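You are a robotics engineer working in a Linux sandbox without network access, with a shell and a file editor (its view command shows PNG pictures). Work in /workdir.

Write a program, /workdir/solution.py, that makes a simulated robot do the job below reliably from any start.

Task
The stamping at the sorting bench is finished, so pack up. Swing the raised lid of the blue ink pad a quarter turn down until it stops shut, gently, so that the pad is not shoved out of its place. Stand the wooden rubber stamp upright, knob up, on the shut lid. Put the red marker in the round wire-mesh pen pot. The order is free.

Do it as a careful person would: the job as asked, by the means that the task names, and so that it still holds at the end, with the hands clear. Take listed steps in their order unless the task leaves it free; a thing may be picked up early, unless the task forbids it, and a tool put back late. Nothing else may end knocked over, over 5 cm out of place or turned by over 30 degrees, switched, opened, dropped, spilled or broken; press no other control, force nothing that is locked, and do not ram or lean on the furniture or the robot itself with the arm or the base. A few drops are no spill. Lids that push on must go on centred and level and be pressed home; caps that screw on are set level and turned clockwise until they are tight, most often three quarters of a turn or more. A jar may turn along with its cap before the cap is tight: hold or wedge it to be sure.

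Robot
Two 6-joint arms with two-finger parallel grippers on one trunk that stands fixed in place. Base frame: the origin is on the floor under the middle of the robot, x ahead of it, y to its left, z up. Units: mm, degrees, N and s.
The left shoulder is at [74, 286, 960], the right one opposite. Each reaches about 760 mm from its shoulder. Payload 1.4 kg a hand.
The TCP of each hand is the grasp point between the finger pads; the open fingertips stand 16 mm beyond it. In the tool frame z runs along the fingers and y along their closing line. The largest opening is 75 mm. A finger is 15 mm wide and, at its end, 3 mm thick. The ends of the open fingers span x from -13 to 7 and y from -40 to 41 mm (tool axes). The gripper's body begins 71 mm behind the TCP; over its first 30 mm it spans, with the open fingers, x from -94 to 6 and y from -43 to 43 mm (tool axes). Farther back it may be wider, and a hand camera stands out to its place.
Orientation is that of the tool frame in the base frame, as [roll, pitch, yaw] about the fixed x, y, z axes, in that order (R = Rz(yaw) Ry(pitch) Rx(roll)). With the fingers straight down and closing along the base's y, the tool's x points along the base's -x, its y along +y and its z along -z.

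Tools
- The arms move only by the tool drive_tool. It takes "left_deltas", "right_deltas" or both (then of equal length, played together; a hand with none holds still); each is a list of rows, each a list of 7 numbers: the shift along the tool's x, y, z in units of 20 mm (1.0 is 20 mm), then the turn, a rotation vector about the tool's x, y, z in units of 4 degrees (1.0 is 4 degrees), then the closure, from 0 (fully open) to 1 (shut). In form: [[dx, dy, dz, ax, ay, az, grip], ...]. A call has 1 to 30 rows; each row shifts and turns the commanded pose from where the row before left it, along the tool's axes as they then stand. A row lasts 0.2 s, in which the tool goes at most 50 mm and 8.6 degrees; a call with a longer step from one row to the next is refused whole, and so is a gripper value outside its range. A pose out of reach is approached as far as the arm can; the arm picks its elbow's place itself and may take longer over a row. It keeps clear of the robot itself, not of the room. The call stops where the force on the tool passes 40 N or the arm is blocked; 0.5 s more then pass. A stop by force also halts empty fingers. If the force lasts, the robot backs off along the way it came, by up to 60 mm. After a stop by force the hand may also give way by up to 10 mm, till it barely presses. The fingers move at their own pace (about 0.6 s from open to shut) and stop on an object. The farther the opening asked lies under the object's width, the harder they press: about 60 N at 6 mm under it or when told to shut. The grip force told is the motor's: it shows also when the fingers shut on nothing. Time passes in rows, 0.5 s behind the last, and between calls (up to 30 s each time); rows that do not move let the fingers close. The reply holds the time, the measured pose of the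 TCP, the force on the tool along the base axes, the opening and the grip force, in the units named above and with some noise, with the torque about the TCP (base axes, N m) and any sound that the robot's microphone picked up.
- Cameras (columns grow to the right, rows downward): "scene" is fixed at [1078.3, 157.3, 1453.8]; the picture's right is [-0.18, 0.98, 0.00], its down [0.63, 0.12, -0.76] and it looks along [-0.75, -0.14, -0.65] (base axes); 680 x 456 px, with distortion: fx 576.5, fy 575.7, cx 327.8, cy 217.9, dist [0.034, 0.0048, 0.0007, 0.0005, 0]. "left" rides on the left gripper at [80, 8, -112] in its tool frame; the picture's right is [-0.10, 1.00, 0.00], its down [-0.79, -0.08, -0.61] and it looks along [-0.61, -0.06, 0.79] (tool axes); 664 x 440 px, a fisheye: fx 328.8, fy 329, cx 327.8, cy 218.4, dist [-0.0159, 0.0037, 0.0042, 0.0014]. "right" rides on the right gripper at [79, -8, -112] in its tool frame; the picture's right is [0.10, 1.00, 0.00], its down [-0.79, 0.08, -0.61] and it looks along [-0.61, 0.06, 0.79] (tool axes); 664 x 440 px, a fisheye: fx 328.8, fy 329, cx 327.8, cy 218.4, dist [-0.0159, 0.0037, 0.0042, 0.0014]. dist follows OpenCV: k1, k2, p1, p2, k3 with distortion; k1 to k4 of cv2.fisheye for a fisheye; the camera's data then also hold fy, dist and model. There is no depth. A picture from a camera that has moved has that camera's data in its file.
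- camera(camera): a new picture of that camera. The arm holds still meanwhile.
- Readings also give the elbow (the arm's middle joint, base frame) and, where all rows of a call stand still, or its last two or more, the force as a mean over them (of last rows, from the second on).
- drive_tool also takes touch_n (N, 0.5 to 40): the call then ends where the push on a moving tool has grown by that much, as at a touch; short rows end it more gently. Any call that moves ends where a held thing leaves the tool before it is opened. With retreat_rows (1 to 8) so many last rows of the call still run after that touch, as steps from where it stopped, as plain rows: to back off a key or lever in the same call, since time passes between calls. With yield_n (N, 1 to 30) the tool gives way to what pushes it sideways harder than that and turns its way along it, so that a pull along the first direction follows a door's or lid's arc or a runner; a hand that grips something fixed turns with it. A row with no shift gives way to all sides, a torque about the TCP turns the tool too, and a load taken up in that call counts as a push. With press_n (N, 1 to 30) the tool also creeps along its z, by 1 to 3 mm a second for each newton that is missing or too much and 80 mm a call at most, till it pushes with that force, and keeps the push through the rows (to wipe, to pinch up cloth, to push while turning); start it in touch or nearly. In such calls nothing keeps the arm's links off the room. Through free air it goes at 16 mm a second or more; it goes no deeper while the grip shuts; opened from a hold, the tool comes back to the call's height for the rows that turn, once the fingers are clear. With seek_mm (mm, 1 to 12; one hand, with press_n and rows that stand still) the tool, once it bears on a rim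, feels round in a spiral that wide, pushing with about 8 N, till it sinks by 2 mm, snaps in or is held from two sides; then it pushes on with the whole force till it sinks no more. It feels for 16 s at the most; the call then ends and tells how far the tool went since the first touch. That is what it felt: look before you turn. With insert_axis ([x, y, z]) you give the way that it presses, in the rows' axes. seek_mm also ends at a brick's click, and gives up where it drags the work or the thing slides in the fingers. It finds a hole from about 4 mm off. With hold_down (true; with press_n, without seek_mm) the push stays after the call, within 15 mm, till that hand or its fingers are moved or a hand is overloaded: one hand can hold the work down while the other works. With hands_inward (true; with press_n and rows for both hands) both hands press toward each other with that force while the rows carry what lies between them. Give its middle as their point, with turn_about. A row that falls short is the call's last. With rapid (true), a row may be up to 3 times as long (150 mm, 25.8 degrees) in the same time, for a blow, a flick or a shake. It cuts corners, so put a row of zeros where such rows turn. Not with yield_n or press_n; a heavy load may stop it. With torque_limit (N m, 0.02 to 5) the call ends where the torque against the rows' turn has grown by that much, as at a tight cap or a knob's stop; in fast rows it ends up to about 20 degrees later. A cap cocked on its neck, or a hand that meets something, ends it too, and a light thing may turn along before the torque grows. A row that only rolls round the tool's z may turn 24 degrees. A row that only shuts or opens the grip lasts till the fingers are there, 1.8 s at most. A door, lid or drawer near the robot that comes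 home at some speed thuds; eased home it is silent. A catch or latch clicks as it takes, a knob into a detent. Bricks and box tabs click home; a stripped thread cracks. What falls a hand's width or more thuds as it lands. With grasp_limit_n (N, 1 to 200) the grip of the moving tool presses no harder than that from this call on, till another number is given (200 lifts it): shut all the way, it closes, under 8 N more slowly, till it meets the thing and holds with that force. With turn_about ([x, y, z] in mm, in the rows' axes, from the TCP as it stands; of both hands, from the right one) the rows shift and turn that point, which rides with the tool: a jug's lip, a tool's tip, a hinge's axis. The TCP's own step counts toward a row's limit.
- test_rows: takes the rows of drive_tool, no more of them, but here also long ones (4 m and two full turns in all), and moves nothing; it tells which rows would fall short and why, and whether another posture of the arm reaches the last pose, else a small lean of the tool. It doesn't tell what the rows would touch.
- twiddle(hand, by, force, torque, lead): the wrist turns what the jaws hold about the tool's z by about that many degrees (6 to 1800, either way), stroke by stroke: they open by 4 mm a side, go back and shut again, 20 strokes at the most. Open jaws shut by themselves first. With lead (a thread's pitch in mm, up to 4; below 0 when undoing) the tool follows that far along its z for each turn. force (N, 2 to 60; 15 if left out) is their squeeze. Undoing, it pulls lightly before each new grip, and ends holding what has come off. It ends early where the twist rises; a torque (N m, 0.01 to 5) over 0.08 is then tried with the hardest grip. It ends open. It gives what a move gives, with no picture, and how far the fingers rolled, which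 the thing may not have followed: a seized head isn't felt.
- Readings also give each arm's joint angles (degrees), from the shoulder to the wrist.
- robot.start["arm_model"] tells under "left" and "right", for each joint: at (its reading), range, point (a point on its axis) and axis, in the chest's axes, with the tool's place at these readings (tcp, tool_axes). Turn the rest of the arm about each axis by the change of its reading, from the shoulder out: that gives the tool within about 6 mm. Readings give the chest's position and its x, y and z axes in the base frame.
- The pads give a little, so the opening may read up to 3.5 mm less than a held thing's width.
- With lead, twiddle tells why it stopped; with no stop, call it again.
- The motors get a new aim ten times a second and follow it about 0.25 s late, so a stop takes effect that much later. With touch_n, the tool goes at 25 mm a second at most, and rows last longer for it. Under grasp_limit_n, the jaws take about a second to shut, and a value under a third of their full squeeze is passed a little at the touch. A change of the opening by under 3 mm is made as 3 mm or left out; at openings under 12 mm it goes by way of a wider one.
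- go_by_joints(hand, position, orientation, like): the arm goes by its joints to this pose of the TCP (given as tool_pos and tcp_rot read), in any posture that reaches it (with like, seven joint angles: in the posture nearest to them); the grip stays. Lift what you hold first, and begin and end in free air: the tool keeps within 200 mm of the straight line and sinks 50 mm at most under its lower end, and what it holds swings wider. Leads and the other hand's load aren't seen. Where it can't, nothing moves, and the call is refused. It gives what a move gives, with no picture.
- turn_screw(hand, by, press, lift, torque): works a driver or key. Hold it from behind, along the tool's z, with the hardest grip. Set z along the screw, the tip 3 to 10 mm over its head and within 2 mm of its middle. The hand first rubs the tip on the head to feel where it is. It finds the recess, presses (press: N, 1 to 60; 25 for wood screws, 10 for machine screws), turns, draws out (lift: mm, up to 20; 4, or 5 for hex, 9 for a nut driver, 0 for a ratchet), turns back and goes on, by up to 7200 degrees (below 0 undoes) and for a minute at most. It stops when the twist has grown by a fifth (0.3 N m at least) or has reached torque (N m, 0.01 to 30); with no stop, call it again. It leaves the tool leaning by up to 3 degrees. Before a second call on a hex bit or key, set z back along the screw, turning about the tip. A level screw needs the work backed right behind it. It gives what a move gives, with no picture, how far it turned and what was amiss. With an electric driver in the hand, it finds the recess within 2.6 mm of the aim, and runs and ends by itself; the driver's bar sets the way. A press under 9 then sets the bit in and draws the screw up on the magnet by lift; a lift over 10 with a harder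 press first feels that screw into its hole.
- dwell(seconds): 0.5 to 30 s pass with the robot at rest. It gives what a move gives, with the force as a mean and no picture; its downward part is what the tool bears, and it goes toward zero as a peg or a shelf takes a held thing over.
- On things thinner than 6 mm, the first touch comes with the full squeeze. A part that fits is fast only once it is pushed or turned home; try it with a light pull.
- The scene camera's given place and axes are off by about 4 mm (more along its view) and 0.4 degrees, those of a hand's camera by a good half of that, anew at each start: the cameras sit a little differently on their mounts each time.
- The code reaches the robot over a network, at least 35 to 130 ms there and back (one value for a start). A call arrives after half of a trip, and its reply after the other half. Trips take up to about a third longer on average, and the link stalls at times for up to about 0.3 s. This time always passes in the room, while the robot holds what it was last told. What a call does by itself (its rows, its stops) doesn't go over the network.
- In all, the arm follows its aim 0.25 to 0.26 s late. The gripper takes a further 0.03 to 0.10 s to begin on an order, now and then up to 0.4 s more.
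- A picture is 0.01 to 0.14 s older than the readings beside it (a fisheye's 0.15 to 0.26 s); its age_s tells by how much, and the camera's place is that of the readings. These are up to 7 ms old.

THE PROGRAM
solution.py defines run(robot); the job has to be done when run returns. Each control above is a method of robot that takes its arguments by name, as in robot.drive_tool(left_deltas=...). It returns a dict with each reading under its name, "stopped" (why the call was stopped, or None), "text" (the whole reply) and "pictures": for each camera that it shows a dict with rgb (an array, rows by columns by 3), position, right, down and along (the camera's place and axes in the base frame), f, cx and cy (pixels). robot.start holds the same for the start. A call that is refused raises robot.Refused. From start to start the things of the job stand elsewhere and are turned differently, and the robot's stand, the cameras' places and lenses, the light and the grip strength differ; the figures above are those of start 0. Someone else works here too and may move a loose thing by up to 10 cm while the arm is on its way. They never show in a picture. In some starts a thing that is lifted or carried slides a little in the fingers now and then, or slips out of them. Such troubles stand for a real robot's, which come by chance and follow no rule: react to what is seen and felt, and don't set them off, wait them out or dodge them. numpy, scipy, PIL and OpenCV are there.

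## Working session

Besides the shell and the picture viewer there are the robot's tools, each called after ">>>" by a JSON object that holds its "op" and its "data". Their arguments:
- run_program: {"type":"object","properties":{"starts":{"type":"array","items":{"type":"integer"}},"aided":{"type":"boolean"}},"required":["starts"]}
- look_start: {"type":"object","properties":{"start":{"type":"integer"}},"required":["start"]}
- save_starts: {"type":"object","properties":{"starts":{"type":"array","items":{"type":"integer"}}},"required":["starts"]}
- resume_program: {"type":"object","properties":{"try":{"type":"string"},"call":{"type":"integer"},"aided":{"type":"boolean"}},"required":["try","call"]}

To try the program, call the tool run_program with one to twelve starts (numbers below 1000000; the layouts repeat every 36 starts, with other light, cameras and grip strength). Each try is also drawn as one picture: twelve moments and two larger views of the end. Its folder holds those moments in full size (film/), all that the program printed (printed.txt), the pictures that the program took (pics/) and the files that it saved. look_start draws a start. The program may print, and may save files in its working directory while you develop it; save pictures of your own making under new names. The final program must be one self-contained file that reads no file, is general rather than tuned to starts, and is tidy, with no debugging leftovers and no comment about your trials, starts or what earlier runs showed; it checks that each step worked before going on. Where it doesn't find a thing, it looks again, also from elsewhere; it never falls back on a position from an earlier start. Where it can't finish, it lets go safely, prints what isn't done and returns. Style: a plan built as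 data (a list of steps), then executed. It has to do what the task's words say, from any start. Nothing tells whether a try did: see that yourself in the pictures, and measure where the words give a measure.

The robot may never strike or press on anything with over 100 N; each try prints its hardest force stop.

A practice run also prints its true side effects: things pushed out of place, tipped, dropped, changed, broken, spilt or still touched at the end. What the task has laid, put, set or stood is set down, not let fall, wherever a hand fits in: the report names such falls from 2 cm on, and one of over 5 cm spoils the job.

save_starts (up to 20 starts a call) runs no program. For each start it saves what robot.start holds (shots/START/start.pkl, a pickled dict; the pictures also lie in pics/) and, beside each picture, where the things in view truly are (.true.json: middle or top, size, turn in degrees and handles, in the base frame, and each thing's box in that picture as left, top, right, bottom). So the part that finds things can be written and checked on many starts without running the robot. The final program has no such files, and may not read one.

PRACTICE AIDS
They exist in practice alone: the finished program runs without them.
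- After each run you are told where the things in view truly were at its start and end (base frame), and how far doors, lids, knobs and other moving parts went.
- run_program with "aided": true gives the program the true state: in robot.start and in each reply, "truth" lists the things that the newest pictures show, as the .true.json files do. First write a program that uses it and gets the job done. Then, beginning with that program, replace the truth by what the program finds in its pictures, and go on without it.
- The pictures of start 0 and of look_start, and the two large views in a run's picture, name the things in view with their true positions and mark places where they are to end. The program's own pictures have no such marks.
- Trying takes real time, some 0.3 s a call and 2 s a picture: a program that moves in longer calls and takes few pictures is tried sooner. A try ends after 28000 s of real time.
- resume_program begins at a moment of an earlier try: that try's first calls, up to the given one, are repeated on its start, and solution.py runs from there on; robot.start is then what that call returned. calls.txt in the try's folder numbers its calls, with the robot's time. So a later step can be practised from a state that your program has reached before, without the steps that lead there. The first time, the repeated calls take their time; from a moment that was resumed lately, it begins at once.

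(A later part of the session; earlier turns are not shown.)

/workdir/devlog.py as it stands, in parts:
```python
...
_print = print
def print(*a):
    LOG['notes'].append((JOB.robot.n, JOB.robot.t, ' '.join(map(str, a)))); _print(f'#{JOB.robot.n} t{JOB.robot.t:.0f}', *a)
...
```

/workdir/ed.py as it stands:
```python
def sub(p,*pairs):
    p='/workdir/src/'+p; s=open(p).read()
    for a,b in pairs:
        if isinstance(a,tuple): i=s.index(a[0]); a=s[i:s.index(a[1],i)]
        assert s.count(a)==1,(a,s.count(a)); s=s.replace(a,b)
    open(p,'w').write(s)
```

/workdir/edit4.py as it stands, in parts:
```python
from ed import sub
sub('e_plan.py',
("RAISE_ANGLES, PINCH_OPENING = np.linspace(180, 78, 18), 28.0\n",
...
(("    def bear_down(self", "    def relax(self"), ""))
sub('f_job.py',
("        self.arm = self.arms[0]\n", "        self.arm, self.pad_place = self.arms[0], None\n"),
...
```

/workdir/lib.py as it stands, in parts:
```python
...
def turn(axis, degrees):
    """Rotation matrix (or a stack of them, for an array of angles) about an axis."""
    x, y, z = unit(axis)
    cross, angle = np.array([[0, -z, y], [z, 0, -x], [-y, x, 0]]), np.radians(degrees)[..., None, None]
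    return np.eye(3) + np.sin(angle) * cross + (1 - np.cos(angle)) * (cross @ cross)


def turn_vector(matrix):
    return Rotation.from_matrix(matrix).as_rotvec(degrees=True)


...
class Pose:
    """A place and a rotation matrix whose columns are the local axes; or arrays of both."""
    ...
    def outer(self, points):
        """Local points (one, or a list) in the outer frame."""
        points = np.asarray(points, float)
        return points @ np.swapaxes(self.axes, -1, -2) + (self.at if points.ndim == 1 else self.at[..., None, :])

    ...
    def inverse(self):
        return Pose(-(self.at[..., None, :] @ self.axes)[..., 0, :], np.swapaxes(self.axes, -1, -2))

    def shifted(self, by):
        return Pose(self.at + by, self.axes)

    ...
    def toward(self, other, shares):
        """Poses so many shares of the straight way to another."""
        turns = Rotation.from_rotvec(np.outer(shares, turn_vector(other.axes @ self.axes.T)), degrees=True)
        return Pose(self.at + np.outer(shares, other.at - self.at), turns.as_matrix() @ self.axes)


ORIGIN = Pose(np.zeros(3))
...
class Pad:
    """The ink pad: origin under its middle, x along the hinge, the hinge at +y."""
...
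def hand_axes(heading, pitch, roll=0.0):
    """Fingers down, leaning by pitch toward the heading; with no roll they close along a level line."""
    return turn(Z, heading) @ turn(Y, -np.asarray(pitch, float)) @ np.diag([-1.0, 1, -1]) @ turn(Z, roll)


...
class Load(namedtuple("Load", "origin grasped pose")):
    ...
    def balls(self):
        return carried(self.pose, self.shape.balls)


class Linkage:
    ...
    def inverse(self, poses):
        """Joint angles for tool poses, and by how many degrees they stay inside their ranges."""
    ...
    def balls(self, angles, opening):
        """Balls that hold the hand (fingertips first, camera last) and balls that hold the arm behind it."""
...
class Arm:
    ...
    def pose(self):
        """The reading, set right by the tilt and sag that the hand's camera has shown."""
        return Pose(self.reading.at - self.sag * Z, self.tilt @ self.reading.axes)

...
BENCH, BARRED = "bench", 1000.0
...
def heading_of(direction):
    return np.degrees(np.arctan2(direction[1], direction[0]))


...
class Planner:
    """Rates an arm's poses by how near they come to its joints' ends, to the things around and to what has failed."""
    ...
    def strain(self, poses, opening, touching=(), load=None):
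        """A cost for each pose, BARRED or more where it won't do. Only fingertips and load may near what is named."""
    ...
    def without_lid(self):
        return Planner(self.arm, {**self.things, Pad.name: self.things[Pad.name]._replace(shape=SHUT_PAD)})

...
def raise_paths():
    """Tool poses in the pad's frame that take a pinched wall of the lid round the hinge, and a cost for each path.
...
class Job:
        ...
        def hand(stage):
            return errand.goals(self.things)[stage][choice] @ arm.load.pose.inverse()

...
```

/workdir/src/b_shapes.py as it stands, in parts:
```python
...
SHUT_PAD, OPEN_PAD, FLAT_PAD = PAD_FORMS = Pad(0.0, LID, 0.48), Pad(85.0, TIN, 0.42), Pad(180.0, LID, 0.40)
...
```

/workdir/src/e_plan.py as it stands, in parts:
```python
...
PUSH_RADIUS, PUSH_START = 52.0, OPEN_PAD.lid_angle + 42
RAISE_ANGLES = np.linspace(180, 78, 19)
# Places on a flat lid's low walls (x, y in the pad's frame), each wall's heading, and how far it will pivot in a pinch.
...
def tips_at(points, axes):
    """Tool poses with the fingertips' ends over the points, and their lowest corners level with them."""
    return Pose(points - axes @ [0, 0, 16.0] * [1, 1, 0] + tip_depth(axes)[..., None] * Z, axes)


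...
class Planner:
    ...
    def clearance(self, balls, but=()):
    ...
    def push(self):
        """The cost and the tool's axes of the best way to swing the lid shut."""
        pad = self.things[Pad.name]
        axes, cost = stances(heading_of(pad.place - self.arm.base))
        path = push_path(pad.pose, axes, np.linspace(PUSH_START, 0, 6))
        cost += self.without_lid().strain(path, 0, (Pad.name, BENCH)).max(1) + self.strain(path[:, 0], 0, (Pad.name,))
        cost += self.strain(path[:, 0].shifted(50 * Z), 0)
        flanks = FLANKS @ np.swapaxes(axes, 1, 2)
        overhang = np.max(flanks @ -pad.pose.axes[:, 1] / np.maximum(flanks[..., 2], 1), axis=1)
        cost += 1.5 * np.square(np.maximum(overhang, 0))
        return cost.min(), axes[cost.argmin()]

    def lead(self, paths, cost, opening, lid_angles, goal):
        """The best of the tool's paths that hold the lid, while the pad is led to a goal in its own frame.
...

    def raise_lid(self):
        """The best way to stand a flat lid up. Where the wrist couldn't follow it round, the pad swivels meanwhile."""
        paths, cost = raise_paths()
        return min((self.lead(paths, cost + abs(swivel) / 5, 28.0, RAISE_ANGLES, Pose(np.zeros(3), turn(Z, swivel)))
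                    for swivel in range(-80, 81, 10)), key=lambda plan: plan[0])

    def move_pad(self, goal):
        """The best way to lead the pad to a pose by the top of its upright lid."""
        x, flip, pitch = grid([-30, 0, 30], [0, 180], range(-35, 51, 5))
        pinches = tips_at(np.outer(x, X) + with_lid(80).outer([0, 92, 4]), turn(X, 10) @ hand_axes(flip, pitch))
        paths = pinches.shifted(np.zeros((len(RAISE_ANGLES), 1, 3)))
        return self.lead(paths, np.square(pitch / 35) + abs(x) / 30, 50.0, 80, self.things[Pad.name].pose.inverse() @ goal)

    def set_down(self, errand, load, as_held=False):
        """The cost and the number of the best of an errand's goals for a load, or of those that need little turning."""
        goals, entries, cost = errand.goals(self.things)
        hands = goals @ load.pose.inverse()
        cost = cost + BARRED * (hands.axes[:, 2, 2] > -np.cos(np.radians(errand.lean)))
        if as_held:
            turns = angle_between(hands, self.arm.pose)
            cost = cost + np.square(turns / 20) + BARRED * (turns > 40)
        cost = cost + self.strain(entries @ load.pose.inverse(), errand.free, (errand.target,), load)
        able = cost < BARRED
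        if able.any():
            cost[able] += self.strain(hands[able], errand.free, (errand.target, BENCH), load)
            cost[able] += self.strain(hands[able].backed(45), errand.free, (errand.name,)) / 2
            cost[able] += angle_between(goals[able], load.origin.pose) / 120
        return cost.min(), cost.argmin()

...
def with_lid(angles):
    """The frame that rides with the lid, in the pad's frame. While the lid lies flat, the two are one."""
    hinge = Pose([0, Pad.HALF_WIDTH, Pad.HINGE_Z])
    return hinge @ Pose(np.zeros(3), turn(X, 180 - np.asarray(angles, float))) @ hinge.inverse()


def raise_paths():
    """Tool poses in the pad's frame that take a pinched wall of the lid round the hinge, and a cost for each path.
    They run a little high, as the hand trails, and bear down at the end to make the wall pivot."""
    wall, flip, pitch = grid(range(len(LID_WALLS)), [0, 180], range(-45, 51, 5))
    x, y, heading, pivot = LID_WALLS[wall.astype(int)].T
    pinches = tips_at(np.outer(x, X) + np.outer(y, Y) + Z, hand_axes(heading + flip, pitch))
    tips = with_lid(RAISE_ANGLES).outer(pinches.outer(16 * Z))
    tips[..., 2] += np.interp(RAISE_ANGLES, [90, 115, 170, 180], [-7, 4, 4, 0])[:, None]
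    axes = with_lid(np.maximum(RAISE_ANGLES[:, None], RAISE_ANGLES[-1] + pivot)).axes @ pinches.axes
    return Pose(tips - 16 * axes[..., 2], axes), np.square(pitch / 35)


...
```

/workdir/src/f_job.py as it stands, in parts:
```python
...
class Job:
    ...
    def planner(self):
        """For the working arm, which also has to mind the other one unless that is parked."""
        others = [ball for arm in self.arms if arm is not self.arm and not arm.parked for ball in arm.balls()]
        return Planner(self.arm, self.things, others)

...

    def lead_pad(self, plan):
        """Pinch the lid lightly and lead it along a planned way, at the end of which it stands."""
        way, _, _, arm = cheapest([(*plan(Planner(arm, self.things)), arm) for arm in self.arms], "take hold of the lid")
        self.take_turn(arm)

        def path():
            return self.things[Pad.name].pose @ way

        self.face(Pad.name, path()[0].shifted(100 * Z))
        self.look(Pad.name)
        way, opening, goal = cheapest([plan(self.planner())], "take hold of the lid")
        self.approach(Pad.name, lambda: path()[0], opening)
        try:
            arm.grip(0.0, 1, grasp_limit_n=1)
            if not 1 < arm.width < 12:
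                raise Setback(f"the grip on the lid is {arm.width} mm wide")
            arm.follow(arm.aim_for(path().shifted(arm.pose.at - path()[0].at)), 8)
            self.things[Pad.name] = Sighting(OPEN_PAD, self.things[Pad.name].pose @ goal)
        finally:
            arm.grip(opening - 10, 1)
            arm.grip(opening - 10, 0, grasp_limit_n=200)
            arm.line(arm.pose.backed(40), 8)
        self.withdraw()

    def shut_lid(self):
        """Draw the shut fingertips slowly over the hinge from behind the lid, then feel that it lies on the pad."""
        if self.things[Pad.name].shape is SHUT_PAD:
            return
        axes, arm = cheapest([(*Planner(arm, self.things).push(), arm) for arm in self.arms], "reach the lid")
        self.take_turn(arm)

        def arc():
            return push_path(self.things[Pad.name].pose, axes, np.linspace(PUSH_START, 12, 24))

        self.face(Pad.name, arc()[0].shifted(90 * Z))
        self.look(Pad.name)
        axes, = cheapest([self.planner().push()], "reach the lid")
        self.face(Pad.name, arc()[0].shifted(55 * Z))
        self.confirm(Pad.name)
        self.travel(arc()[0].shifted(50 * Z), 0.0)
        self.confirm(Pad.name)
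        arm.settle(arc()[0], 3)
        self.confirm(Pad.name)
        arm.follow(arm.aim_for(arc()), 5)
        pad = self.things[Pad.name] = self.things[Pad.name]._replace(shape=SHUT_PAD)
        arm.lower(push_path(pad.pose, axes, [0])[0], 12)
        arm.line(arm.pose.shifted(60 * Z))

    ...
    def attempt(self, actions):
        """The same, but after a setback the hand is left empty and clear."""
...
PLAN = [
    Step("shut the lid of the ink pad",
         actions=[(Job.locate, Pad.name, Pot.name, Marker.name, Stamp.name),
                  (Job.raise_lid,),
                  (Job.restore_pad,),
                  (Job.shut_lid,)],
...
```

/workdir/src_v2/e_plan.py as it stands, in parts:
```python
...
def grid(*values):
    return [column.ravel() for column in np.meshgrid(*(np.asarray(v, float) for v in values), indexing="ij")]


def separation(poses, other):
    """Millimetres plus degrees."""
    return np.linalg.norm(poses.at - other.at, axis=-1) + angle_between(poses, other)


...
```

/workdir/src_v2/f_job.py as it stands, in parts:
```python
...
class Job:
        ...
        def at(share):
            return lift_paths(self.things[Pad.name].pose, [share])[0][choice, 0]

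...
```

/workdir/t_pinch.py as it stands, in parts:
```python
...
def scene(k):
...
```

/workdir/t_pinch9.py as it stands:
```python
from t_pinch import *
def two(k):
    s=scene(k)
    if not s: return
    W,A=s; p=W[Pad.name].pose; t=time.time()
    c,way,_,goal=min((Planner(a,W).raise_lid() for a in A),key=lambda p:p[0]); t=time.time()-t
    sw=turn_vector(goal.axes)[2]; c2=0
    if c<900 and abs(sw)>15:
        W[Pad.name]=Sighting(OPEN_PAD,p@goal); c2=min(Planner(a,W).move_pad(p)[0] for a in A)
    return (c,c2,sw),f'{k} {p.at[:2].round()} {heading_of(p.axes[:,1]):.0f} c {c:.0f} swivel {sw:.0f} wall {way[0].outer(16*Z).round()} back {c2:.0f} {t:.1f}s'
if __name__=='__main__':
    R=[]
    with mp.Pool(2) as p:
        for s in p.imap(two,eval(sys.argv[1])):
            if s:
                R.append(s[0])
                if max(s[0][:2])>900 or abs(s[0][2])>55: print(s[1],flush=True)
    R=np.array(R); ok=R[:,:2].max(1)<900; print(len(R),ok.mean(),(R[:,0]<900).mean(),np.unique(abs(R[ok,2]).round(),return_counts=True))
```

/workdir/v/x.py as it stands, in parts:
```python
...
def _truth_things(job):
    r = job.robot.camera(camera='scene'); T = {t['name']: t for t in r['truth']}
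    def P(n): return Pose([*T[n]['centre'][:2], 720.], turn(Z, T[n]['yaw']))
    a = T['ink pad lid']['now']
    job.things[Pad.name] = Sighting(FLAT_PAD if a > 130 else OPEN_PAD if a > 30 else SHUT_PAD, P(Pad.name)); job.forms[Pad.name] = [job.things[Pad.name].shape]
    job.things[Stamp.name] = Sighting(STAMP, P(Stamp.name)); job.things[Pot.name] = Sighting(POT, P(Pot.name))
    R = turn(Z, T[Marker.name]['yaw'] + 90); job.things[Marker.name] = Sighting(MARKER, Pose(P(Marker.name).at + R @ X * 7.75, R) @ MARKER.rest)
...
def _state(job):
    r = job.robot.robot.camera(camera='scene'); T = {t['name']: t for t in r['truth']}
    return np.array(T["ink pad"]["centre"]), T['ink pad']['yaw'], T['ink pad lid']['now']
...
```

```bash
cd /workdir; cat > t_tmp.py <<'EOF'
from t_pinch import *
import lib
for k in (1,8,19,30,60,13,15,20,6,42):
    W,A=scene(k); pad=W[Pad.name].pose; paths,cost=raise_paths(); t=(Pad.name,BENCH)
    out=[]
    for a in A:
        P=Planner(a,W)
        c0=P.strain(pad@paths[0],28.,t); c0b=P.without_lid().strain(pad@paths[0],28.,t); c1=P.strain(pad@paths[0].shifted(40*Z),28.)
        for sw in (0,-20,20):
            pads=ORIGIN.toward(Pose(np.zeros(3),turn(Z,sw)),np.linspace(0,1,19)); pp=pad@(pads[:,None]@paths)
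            c=P.without_lid().strain(pp[3::3],0,t)
            ok0=(c0+c1<900); okb=(c0b+c1<900)
            out.append(f'{a.side[0]}{sw}: {ok0.sum()}/{okb.sum()} {[(int((okb&(c[:i+1].max(0)<900)).sum())) for i in range(6)]} {(ok0&(c.max(0)<900)).sum()}')
    print(k,pad.at[:2].round(),round(heading_of(pad.axes[:,1])),*out,sep='\n   ')
EOF
python t_tmp.py 2>&1 | grep -v "0/0"
```

```text
1
   [ 531. -190.]
   70
   l0: 9/9 [5, 2, 0, 0, 0, 0] 0
   l-20: 9/9 [5, 3, 2, 2, 0, 0] 0
   l20: 9/9 [5, 1, 0, 0, 0, 0] 0
   r0: 34/34 [28, 25, 23, 20, 2, 0] 0
   r-20: 34/34 [26, 21, 21, 21, 0, 0] 0
   r20: 34/34 [29, 26, 23, 17, 3, 0] 0
8
   [ 469. -281.]
   64
   l0: 4/4 [2, 0, 0, 0, 0, 0] 0
   l-20: 4/4 [2, 1, 0, 0, 0, 0] 0
   l20: 4/4 [1, 0, 0, 0, 0, 0] 0
   r0: 64/64 [56, 50, 44, 33, 9, 0] 0
   r-20: 64/64 [56, 50, 44, 31, 1, 0] 0
   r20: 64/64 [56, 50, 44, 36, 13, 0] 0
19
   [ 487. -224.]
   83
   l0: 16/16 [4, 0, 0, 0, 0, 0] 0
   l-20: 16/16 [5, 1, 0, 0, 0, 0] 0
   l20: 16/16 [5, 0, 0, 0, 0, 0] 0
   r0: 76/76 [66, 58, 46, 39, 14, 0] 0
   r-20: 76/76 [66, 58, 47, 36, 8, 0] 0
   r20: 76/76 [66, 58, 47, 38, 12, 0] 0
30
   [ 514. -138.]
   52
   l0: 9/9 [9, 9, 9, 8, 3, 0] 0
   l-20: 9/9 [9, 9, 9, 9, 0, 0] 0
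   l20: 9/9 [9, 9, 6, 2, 0, 0] 0
   r0: 28/28 [22, 18, 14, 14, 0, 0] 0
   r-20: 28/28 [22, 18, 14, 14, 0, 0] 0
   r20: 28/28 [22, 18, 14, 12, 0, 0] 0
60
   [ 540. -162.]
   72
   l0: 11/11 [7, 3, 1, 0, 0, 0] 0
   l-20: 11/11 [8, 5, 3, 3, 0, 0] 0
   l20: 11/11 [7, 3, 0, 0, 0, 0] 0
   r0: 24/24 [19, 17, 17, 17, 2, 0] 0
   r-20: 24/24 [18, 17, 17, 17, 0, 0] 0
   r20: 24/24 [19, 19, 18, 13, 4, 0] 0
13
   [ 218. -368.]
   -114
   r0: 39/39 [34, 29, 21, 15, 1, 0] 0
   r-20: 39/39 [34, 26, 19, 10, 0, 0] 0
   r20: 39/39 [34, 30, 25, 19, 3, 0] 0
15
   [ 314. -298.]
   -88
   r0: 86/86 [76, 68, 50, 34, 5, 0] 0
   r-20: 86/86 [73, 61, 45, 26, 0, 0] 0
   r20: 86/86 [76, 68, 54, 37, 8, 0] 0
20
   [ 231. -469.]
   45
   r0: 90/90 [68, 49, 32, 17, 3, 0] 0
   r-20: 90/90 [74, 53, 28, 18, 3, 0] 0
   r20: 90/90 [67, 45, 31, 12, 0, 0] 0
6
   [403. -48.]
   -39
   l0: 12/12 [7, 3, 0, 0, 0, 0] 0
   l-20: 12/12 [7, 2, 0, 0, 0, 0] 0
   l20: 12/12 [7, 3, 0, 0, 0, 0] 0
   r0: 74/74 [65, 57, 45, 35, 22, 0] 0
   r-20: 74/74 [65, 56, 45, 29, 12, 0] 0
   r20: 74/74 [65, 57, 46, 34, 16, 0] 0
42
   [390. -74.]
   -24
   l0: 12/12 [6, 2, 0, 0, 0, 0] 0
   l-20: 12/12 [6, 2, 0, 0, 0, 0] 0
   l20: 12/12 [6, 2, 0, 0, 0, 0] 0
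   r0: 48/48 [40, 36, 30, 24, 13, 0] 0
   r-20: 48/48 [40, 36, 30, 24, 16, 0] 0
   r20: 48/48 [40, 36, 30, 24, 5, 0] 0
```

```bash
cd /workdir; cat > edit5.py <<'EOF'
from ed import sub
sub('e_plan.py',
("RAISE_ANGLES = np.linspace(180, 78, 19)", "RAISE_ANGLES = np.linspace(180, 80, 19)"),
("    tips[..., 2] += np.interp(RAISE_ANGLES, [90, 115, 170, 180], [-7, 4, 4, 0])[:, None]\n", ""),
('''and a cost for each path.
    They run a little high, as the hand trails, and bear down at the end to make the wall pivot."""''', 'and a cost for each path."""'),
(("    def raise_lid(self):", "    def move_pad"), '''    def raise_lid(self):
        """The best way to stand a flat lid up. Where the wrist couldn't follow it round, the pad swivels meanwhile.
        The path runs a little high, as the hand trails, and bears down at its end to make the wall pivot."""
        paths, cost = raise_paths()
        plans = [self.lead(paths, cost + abs(swivel) / 5, 28.0, RAISE_ANGLES, Pose(np.zeros(3), turn(Z, swivel)))
                 for swivel in range(-80, 81, 10)]
        cost, path, opening, goal = min(plans, key=lambda plan: plan[0])
        return cost, path.shifted(np.outer(np.interp(RAISE_ANGLES, [90, 115, 170, 180], [-7, 4, 4, 0]), Z)), opening, goal

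'''))
EOF
python edit5.py; ./build.sh; export OMP_NUM_THREADS=1 OPENBLAS_NUM_THREADS=1; time python t_pinch9.py "range(108)"; cat > t_tmp2.py <<'EOF'
from t_pinch import *
for k in (1,8,19,13,15,6,42):
    W,A=scene(k); pad=W[Pad.name].pose; paths,cost=raise_paths(); t=(Pad.name,BENCH); a=A[1]; P=Planner(a,W); Q=P.without_lid()
    pp=pad@paths; c=Q.strain(pp[3::3],0,t); c0=P.strain(pp[0],28.,t)
    i=np.argmin(c.max(0)+c0); q,sl=a.linkage.inverse(pp[-1,i]); hand,links=a.linkage.balls(q,0)
    print(k,c[:,i].round(),paths[0,i].outer(16*Z).round(),q.round(),sl.round(),'hand',Q.clearance(hand[8:]).round(),'links',Q.clearance(links[4:]).round(), 'low',(links[:,2]-42-720).round()[-3:], (hand[:,2]-hand[:,3]-720).min().round())
EOF
python t_tmp2.py
```

```text
0 [ 533. -110.] 158 c 18 swivel -70 wall [-54.  82.   6.] back 0 0.4s
5 [584. -42.] -164 c 17 swivel 70 wall [ 34. 106.   5.] back 4 0.4s
13 [ 218. -368.] -114 c 23 swivel 40 wall [-54.  82.   6.] back 1000 0.6s
18 [ 346. -164.] -4 c 21 swivel -70 wall [-34. 106.   5.] back 0 0.8s
23 [ 465. -182.] 11 c 1027 swivel -70 wall [-34. 106.   3.] back 0 0.6s
26 [440.  -5.] -89 c 1017 swivel -40 wall [ 34. 106.   4.] back 0 0.7s
29 [ 555. -250.] -152 c 17 swivel 70 wall [-34. 106.   5.] back 0 0.4s
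36 [ 540. -112.] 168 c 16 swivel 70 wall [ 34. 106.   6.] back 2028 0.4s
41 [599. -36.] -158 c 17 swivel 70 wall [ 34. 106.   5.] back 3 0.4s
65 [ 555. -251.] -157 c 17 swivel 70 wall [-34. 106.   5.] back 0 0.4s
66 [ 594. -173.] 51 c 1022 swivel -40 wall [-34. 106.   6.] back 0 0.5s
70 [373.  29.] -101 c 25 swivel 80 wall [54. 82.  6.] back 0 0.7s
72 [ 512. -137.] 165 c 16 swivel 70 wall [ 34. 106.   6.] back 2009 0.5s
75 [501. -58.] 167 c 14 swivel 60 wall [ 34. 106.   5.] back 4 0.5s
77 [595. -37.] -164 c 18 swivel 70 wall [ 34. 106.   6.] back 7 0.4s
88 [567. -52.] -137 c 15 swivel 60 wall [ 34. 106.   5.] back 2 0.4s
92 [ 255. -487.] 54 c 1016 swivel -30 wall [54. 82.  6.] back 0 0.5s
95 [ 456. -185.] 9 c 20 swivel -70 wall [-34. 106.   3.] back 0 0.7s
106 [388.   5.] -111 c 1015 swivel -10 wall [-34. 106.   2.] back 0 0.7s
93 0.9139784946236559 0.946236559139785 (array([ 0., 10., 20., 30., 40., 50., 60., 70., 80.]), array([32,  9, 13,  7,  8,  5,  2,  8,  1]))
1 [   0.    0.    0.    0.    3. 1009.] [-34. 106.   2.] [ -4.  70. 111. -89.  25.  88.] -1.0 hand 17.0 links 42.0 low [ 91.  42. 104.] 32.0
8 [0. 0. 0. 0. 3. 7.] [  0. 106.   1.] [-20.  69. 110. -80.   7.  82.] 5.0 hand 26.0 links 50.0 low [ 99.  50. 103.] 32.0
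19 [ 0.  0.  0.  0.  2. 10.] [ 34. 106.   3.] [-11.  72. 102. -81.  16.  86.] 7.0 hand 9.0 links 23.0 low [ 91.  43. 103.] 31.0
13 [0.000e+00 0.000e+00 0.000e+00 1.000e+00 1.012e+03 1.077e+03] [-54.  82.   3.] [ 11.  75. 103.  75. 144. -14.] 13.0 hand -27.0 links -61.0 low [ 71.  22. -61.] -27.0
15 [1. 0. 0. 0. 0. 4.] [-54.  82.   7.] [ 18.  37. 115.  49. 142. 116.] 2.0 hand 36.0 links 125.0 low [259. 221. 129.] 36.0
6 [0. 0. 0. 0. 0. 2.] [-34. 106.   3.] [ 58.  71. 103. -80. 167. -86.] 8.0 hand 21.0 links 28.0 low [ 92.  44. 103.] 32.0
42 [0. 0. 0. 0. 0. 4.] [-34. 106.   2.] [ 58.  70. 109. -84. 167. -85.] 4.0 hand 29.0 links 18.0 low [ 94.  45. 104.] 32.0
real	0m26.688s
user	0m51.022s
sys	0m1.316s
```

```bash
cd /workdir; cat > edit6.py <<'EOF'
from ed import sub
sub('e_plan.py',
(("    def move_pad(self", "    def set_down(self"), '''    def move_pad(self, goal):
        """The best way to lead the pad to a pose, or else half way there, by the top of its upright lid."""
        x, flip, pitch = grid([-30, 0, 30], [0, 180], range(-35, 51, 5))
        pinches = tips_at(np.outer(x, X) + with_lid(80).outer([0, 92, 4]), turn(X, 10) @ hand_axes(flip, pitch))
        paths, cost = pinches.shifted(np.zeros((19, 1, 3))), np.square(pitch / 35) + abs(x) / 30
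        goals = ORIGIN.toward(self.things[Pad.name].pose.inverse() @ goal, [1, 0.5])
        return min((self.lead(paths, cost + 30 * i, 50.0, 80, goals[i]) for i in (0, 1)), key=lambda plan: plan[0])

'''))
sub('f_job.py',
(("        pad = self.things[Pad.name]\n        if self.pad_place and", "    def lead_pad"), '''        for _ in range(3 if self.pad_place else 0):
            pad = self.things[Pad.name]
            if pad.shape is OPEN_PAD and separation(pad.pose, self.pad_place) > 15:
                self.attempt([(Job.lead_pad, lambda planner: planner.move_pad(self.pad_place))])

'''),
("        if self.things[Pad.name].shape is SHUT_PAD:\n            return\n        axes, arm", "        if self.things[Pad.name].shape is not OPEN_PAD:\n            return\n        axes, arm"))
EOF
python edit6.py; cat > exp18.py <<'EOF'
def _exp(robot):
    job = Job(robot)
    job.attempt([(_knock,)]); a = _state(job)
    if a[2] < 170: job.attempt([(_knock,)]); a = _state(job)
    if a[2] < 170: _print('not flat', a[2]); return
    _truth_things(job); job.forms[Pad.name] = PAD_FORMS
    def say(tag):
        b = _state(job); _print(tag, '#', job.robot.n, job.arm.side, 'lid', b[2], 'pad', ((b[0] - a[0]) @ turn(Z, a[1]))[:2].round(), (b[1] - a[1] + 180) % 360 - 180)
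    _lead = Job.lead_pad
    def lead(self, plan):
        def p(planner):
            r = plan(planner); lead.last = r; return r
        try: _lead(self, p)
        finally: r = lead.last; say(f'c{r[0]:.0f} at {r[1][0].outer(16 * Z).round()} swivel {turn_vector(r[3].axes)[2]:.0f}')
    Job.lead_pad = lead
    for _ in range(3):
        job.attempt(PLAN[0].actions)
        if job.attempt(PLAN[0].checks): break
    say('end')
_run = _exp
EOF
cat exp4.py exp12.py exp18.py > v/x.py; ./mk.sh v/x.py
```

```text
(no output)
```

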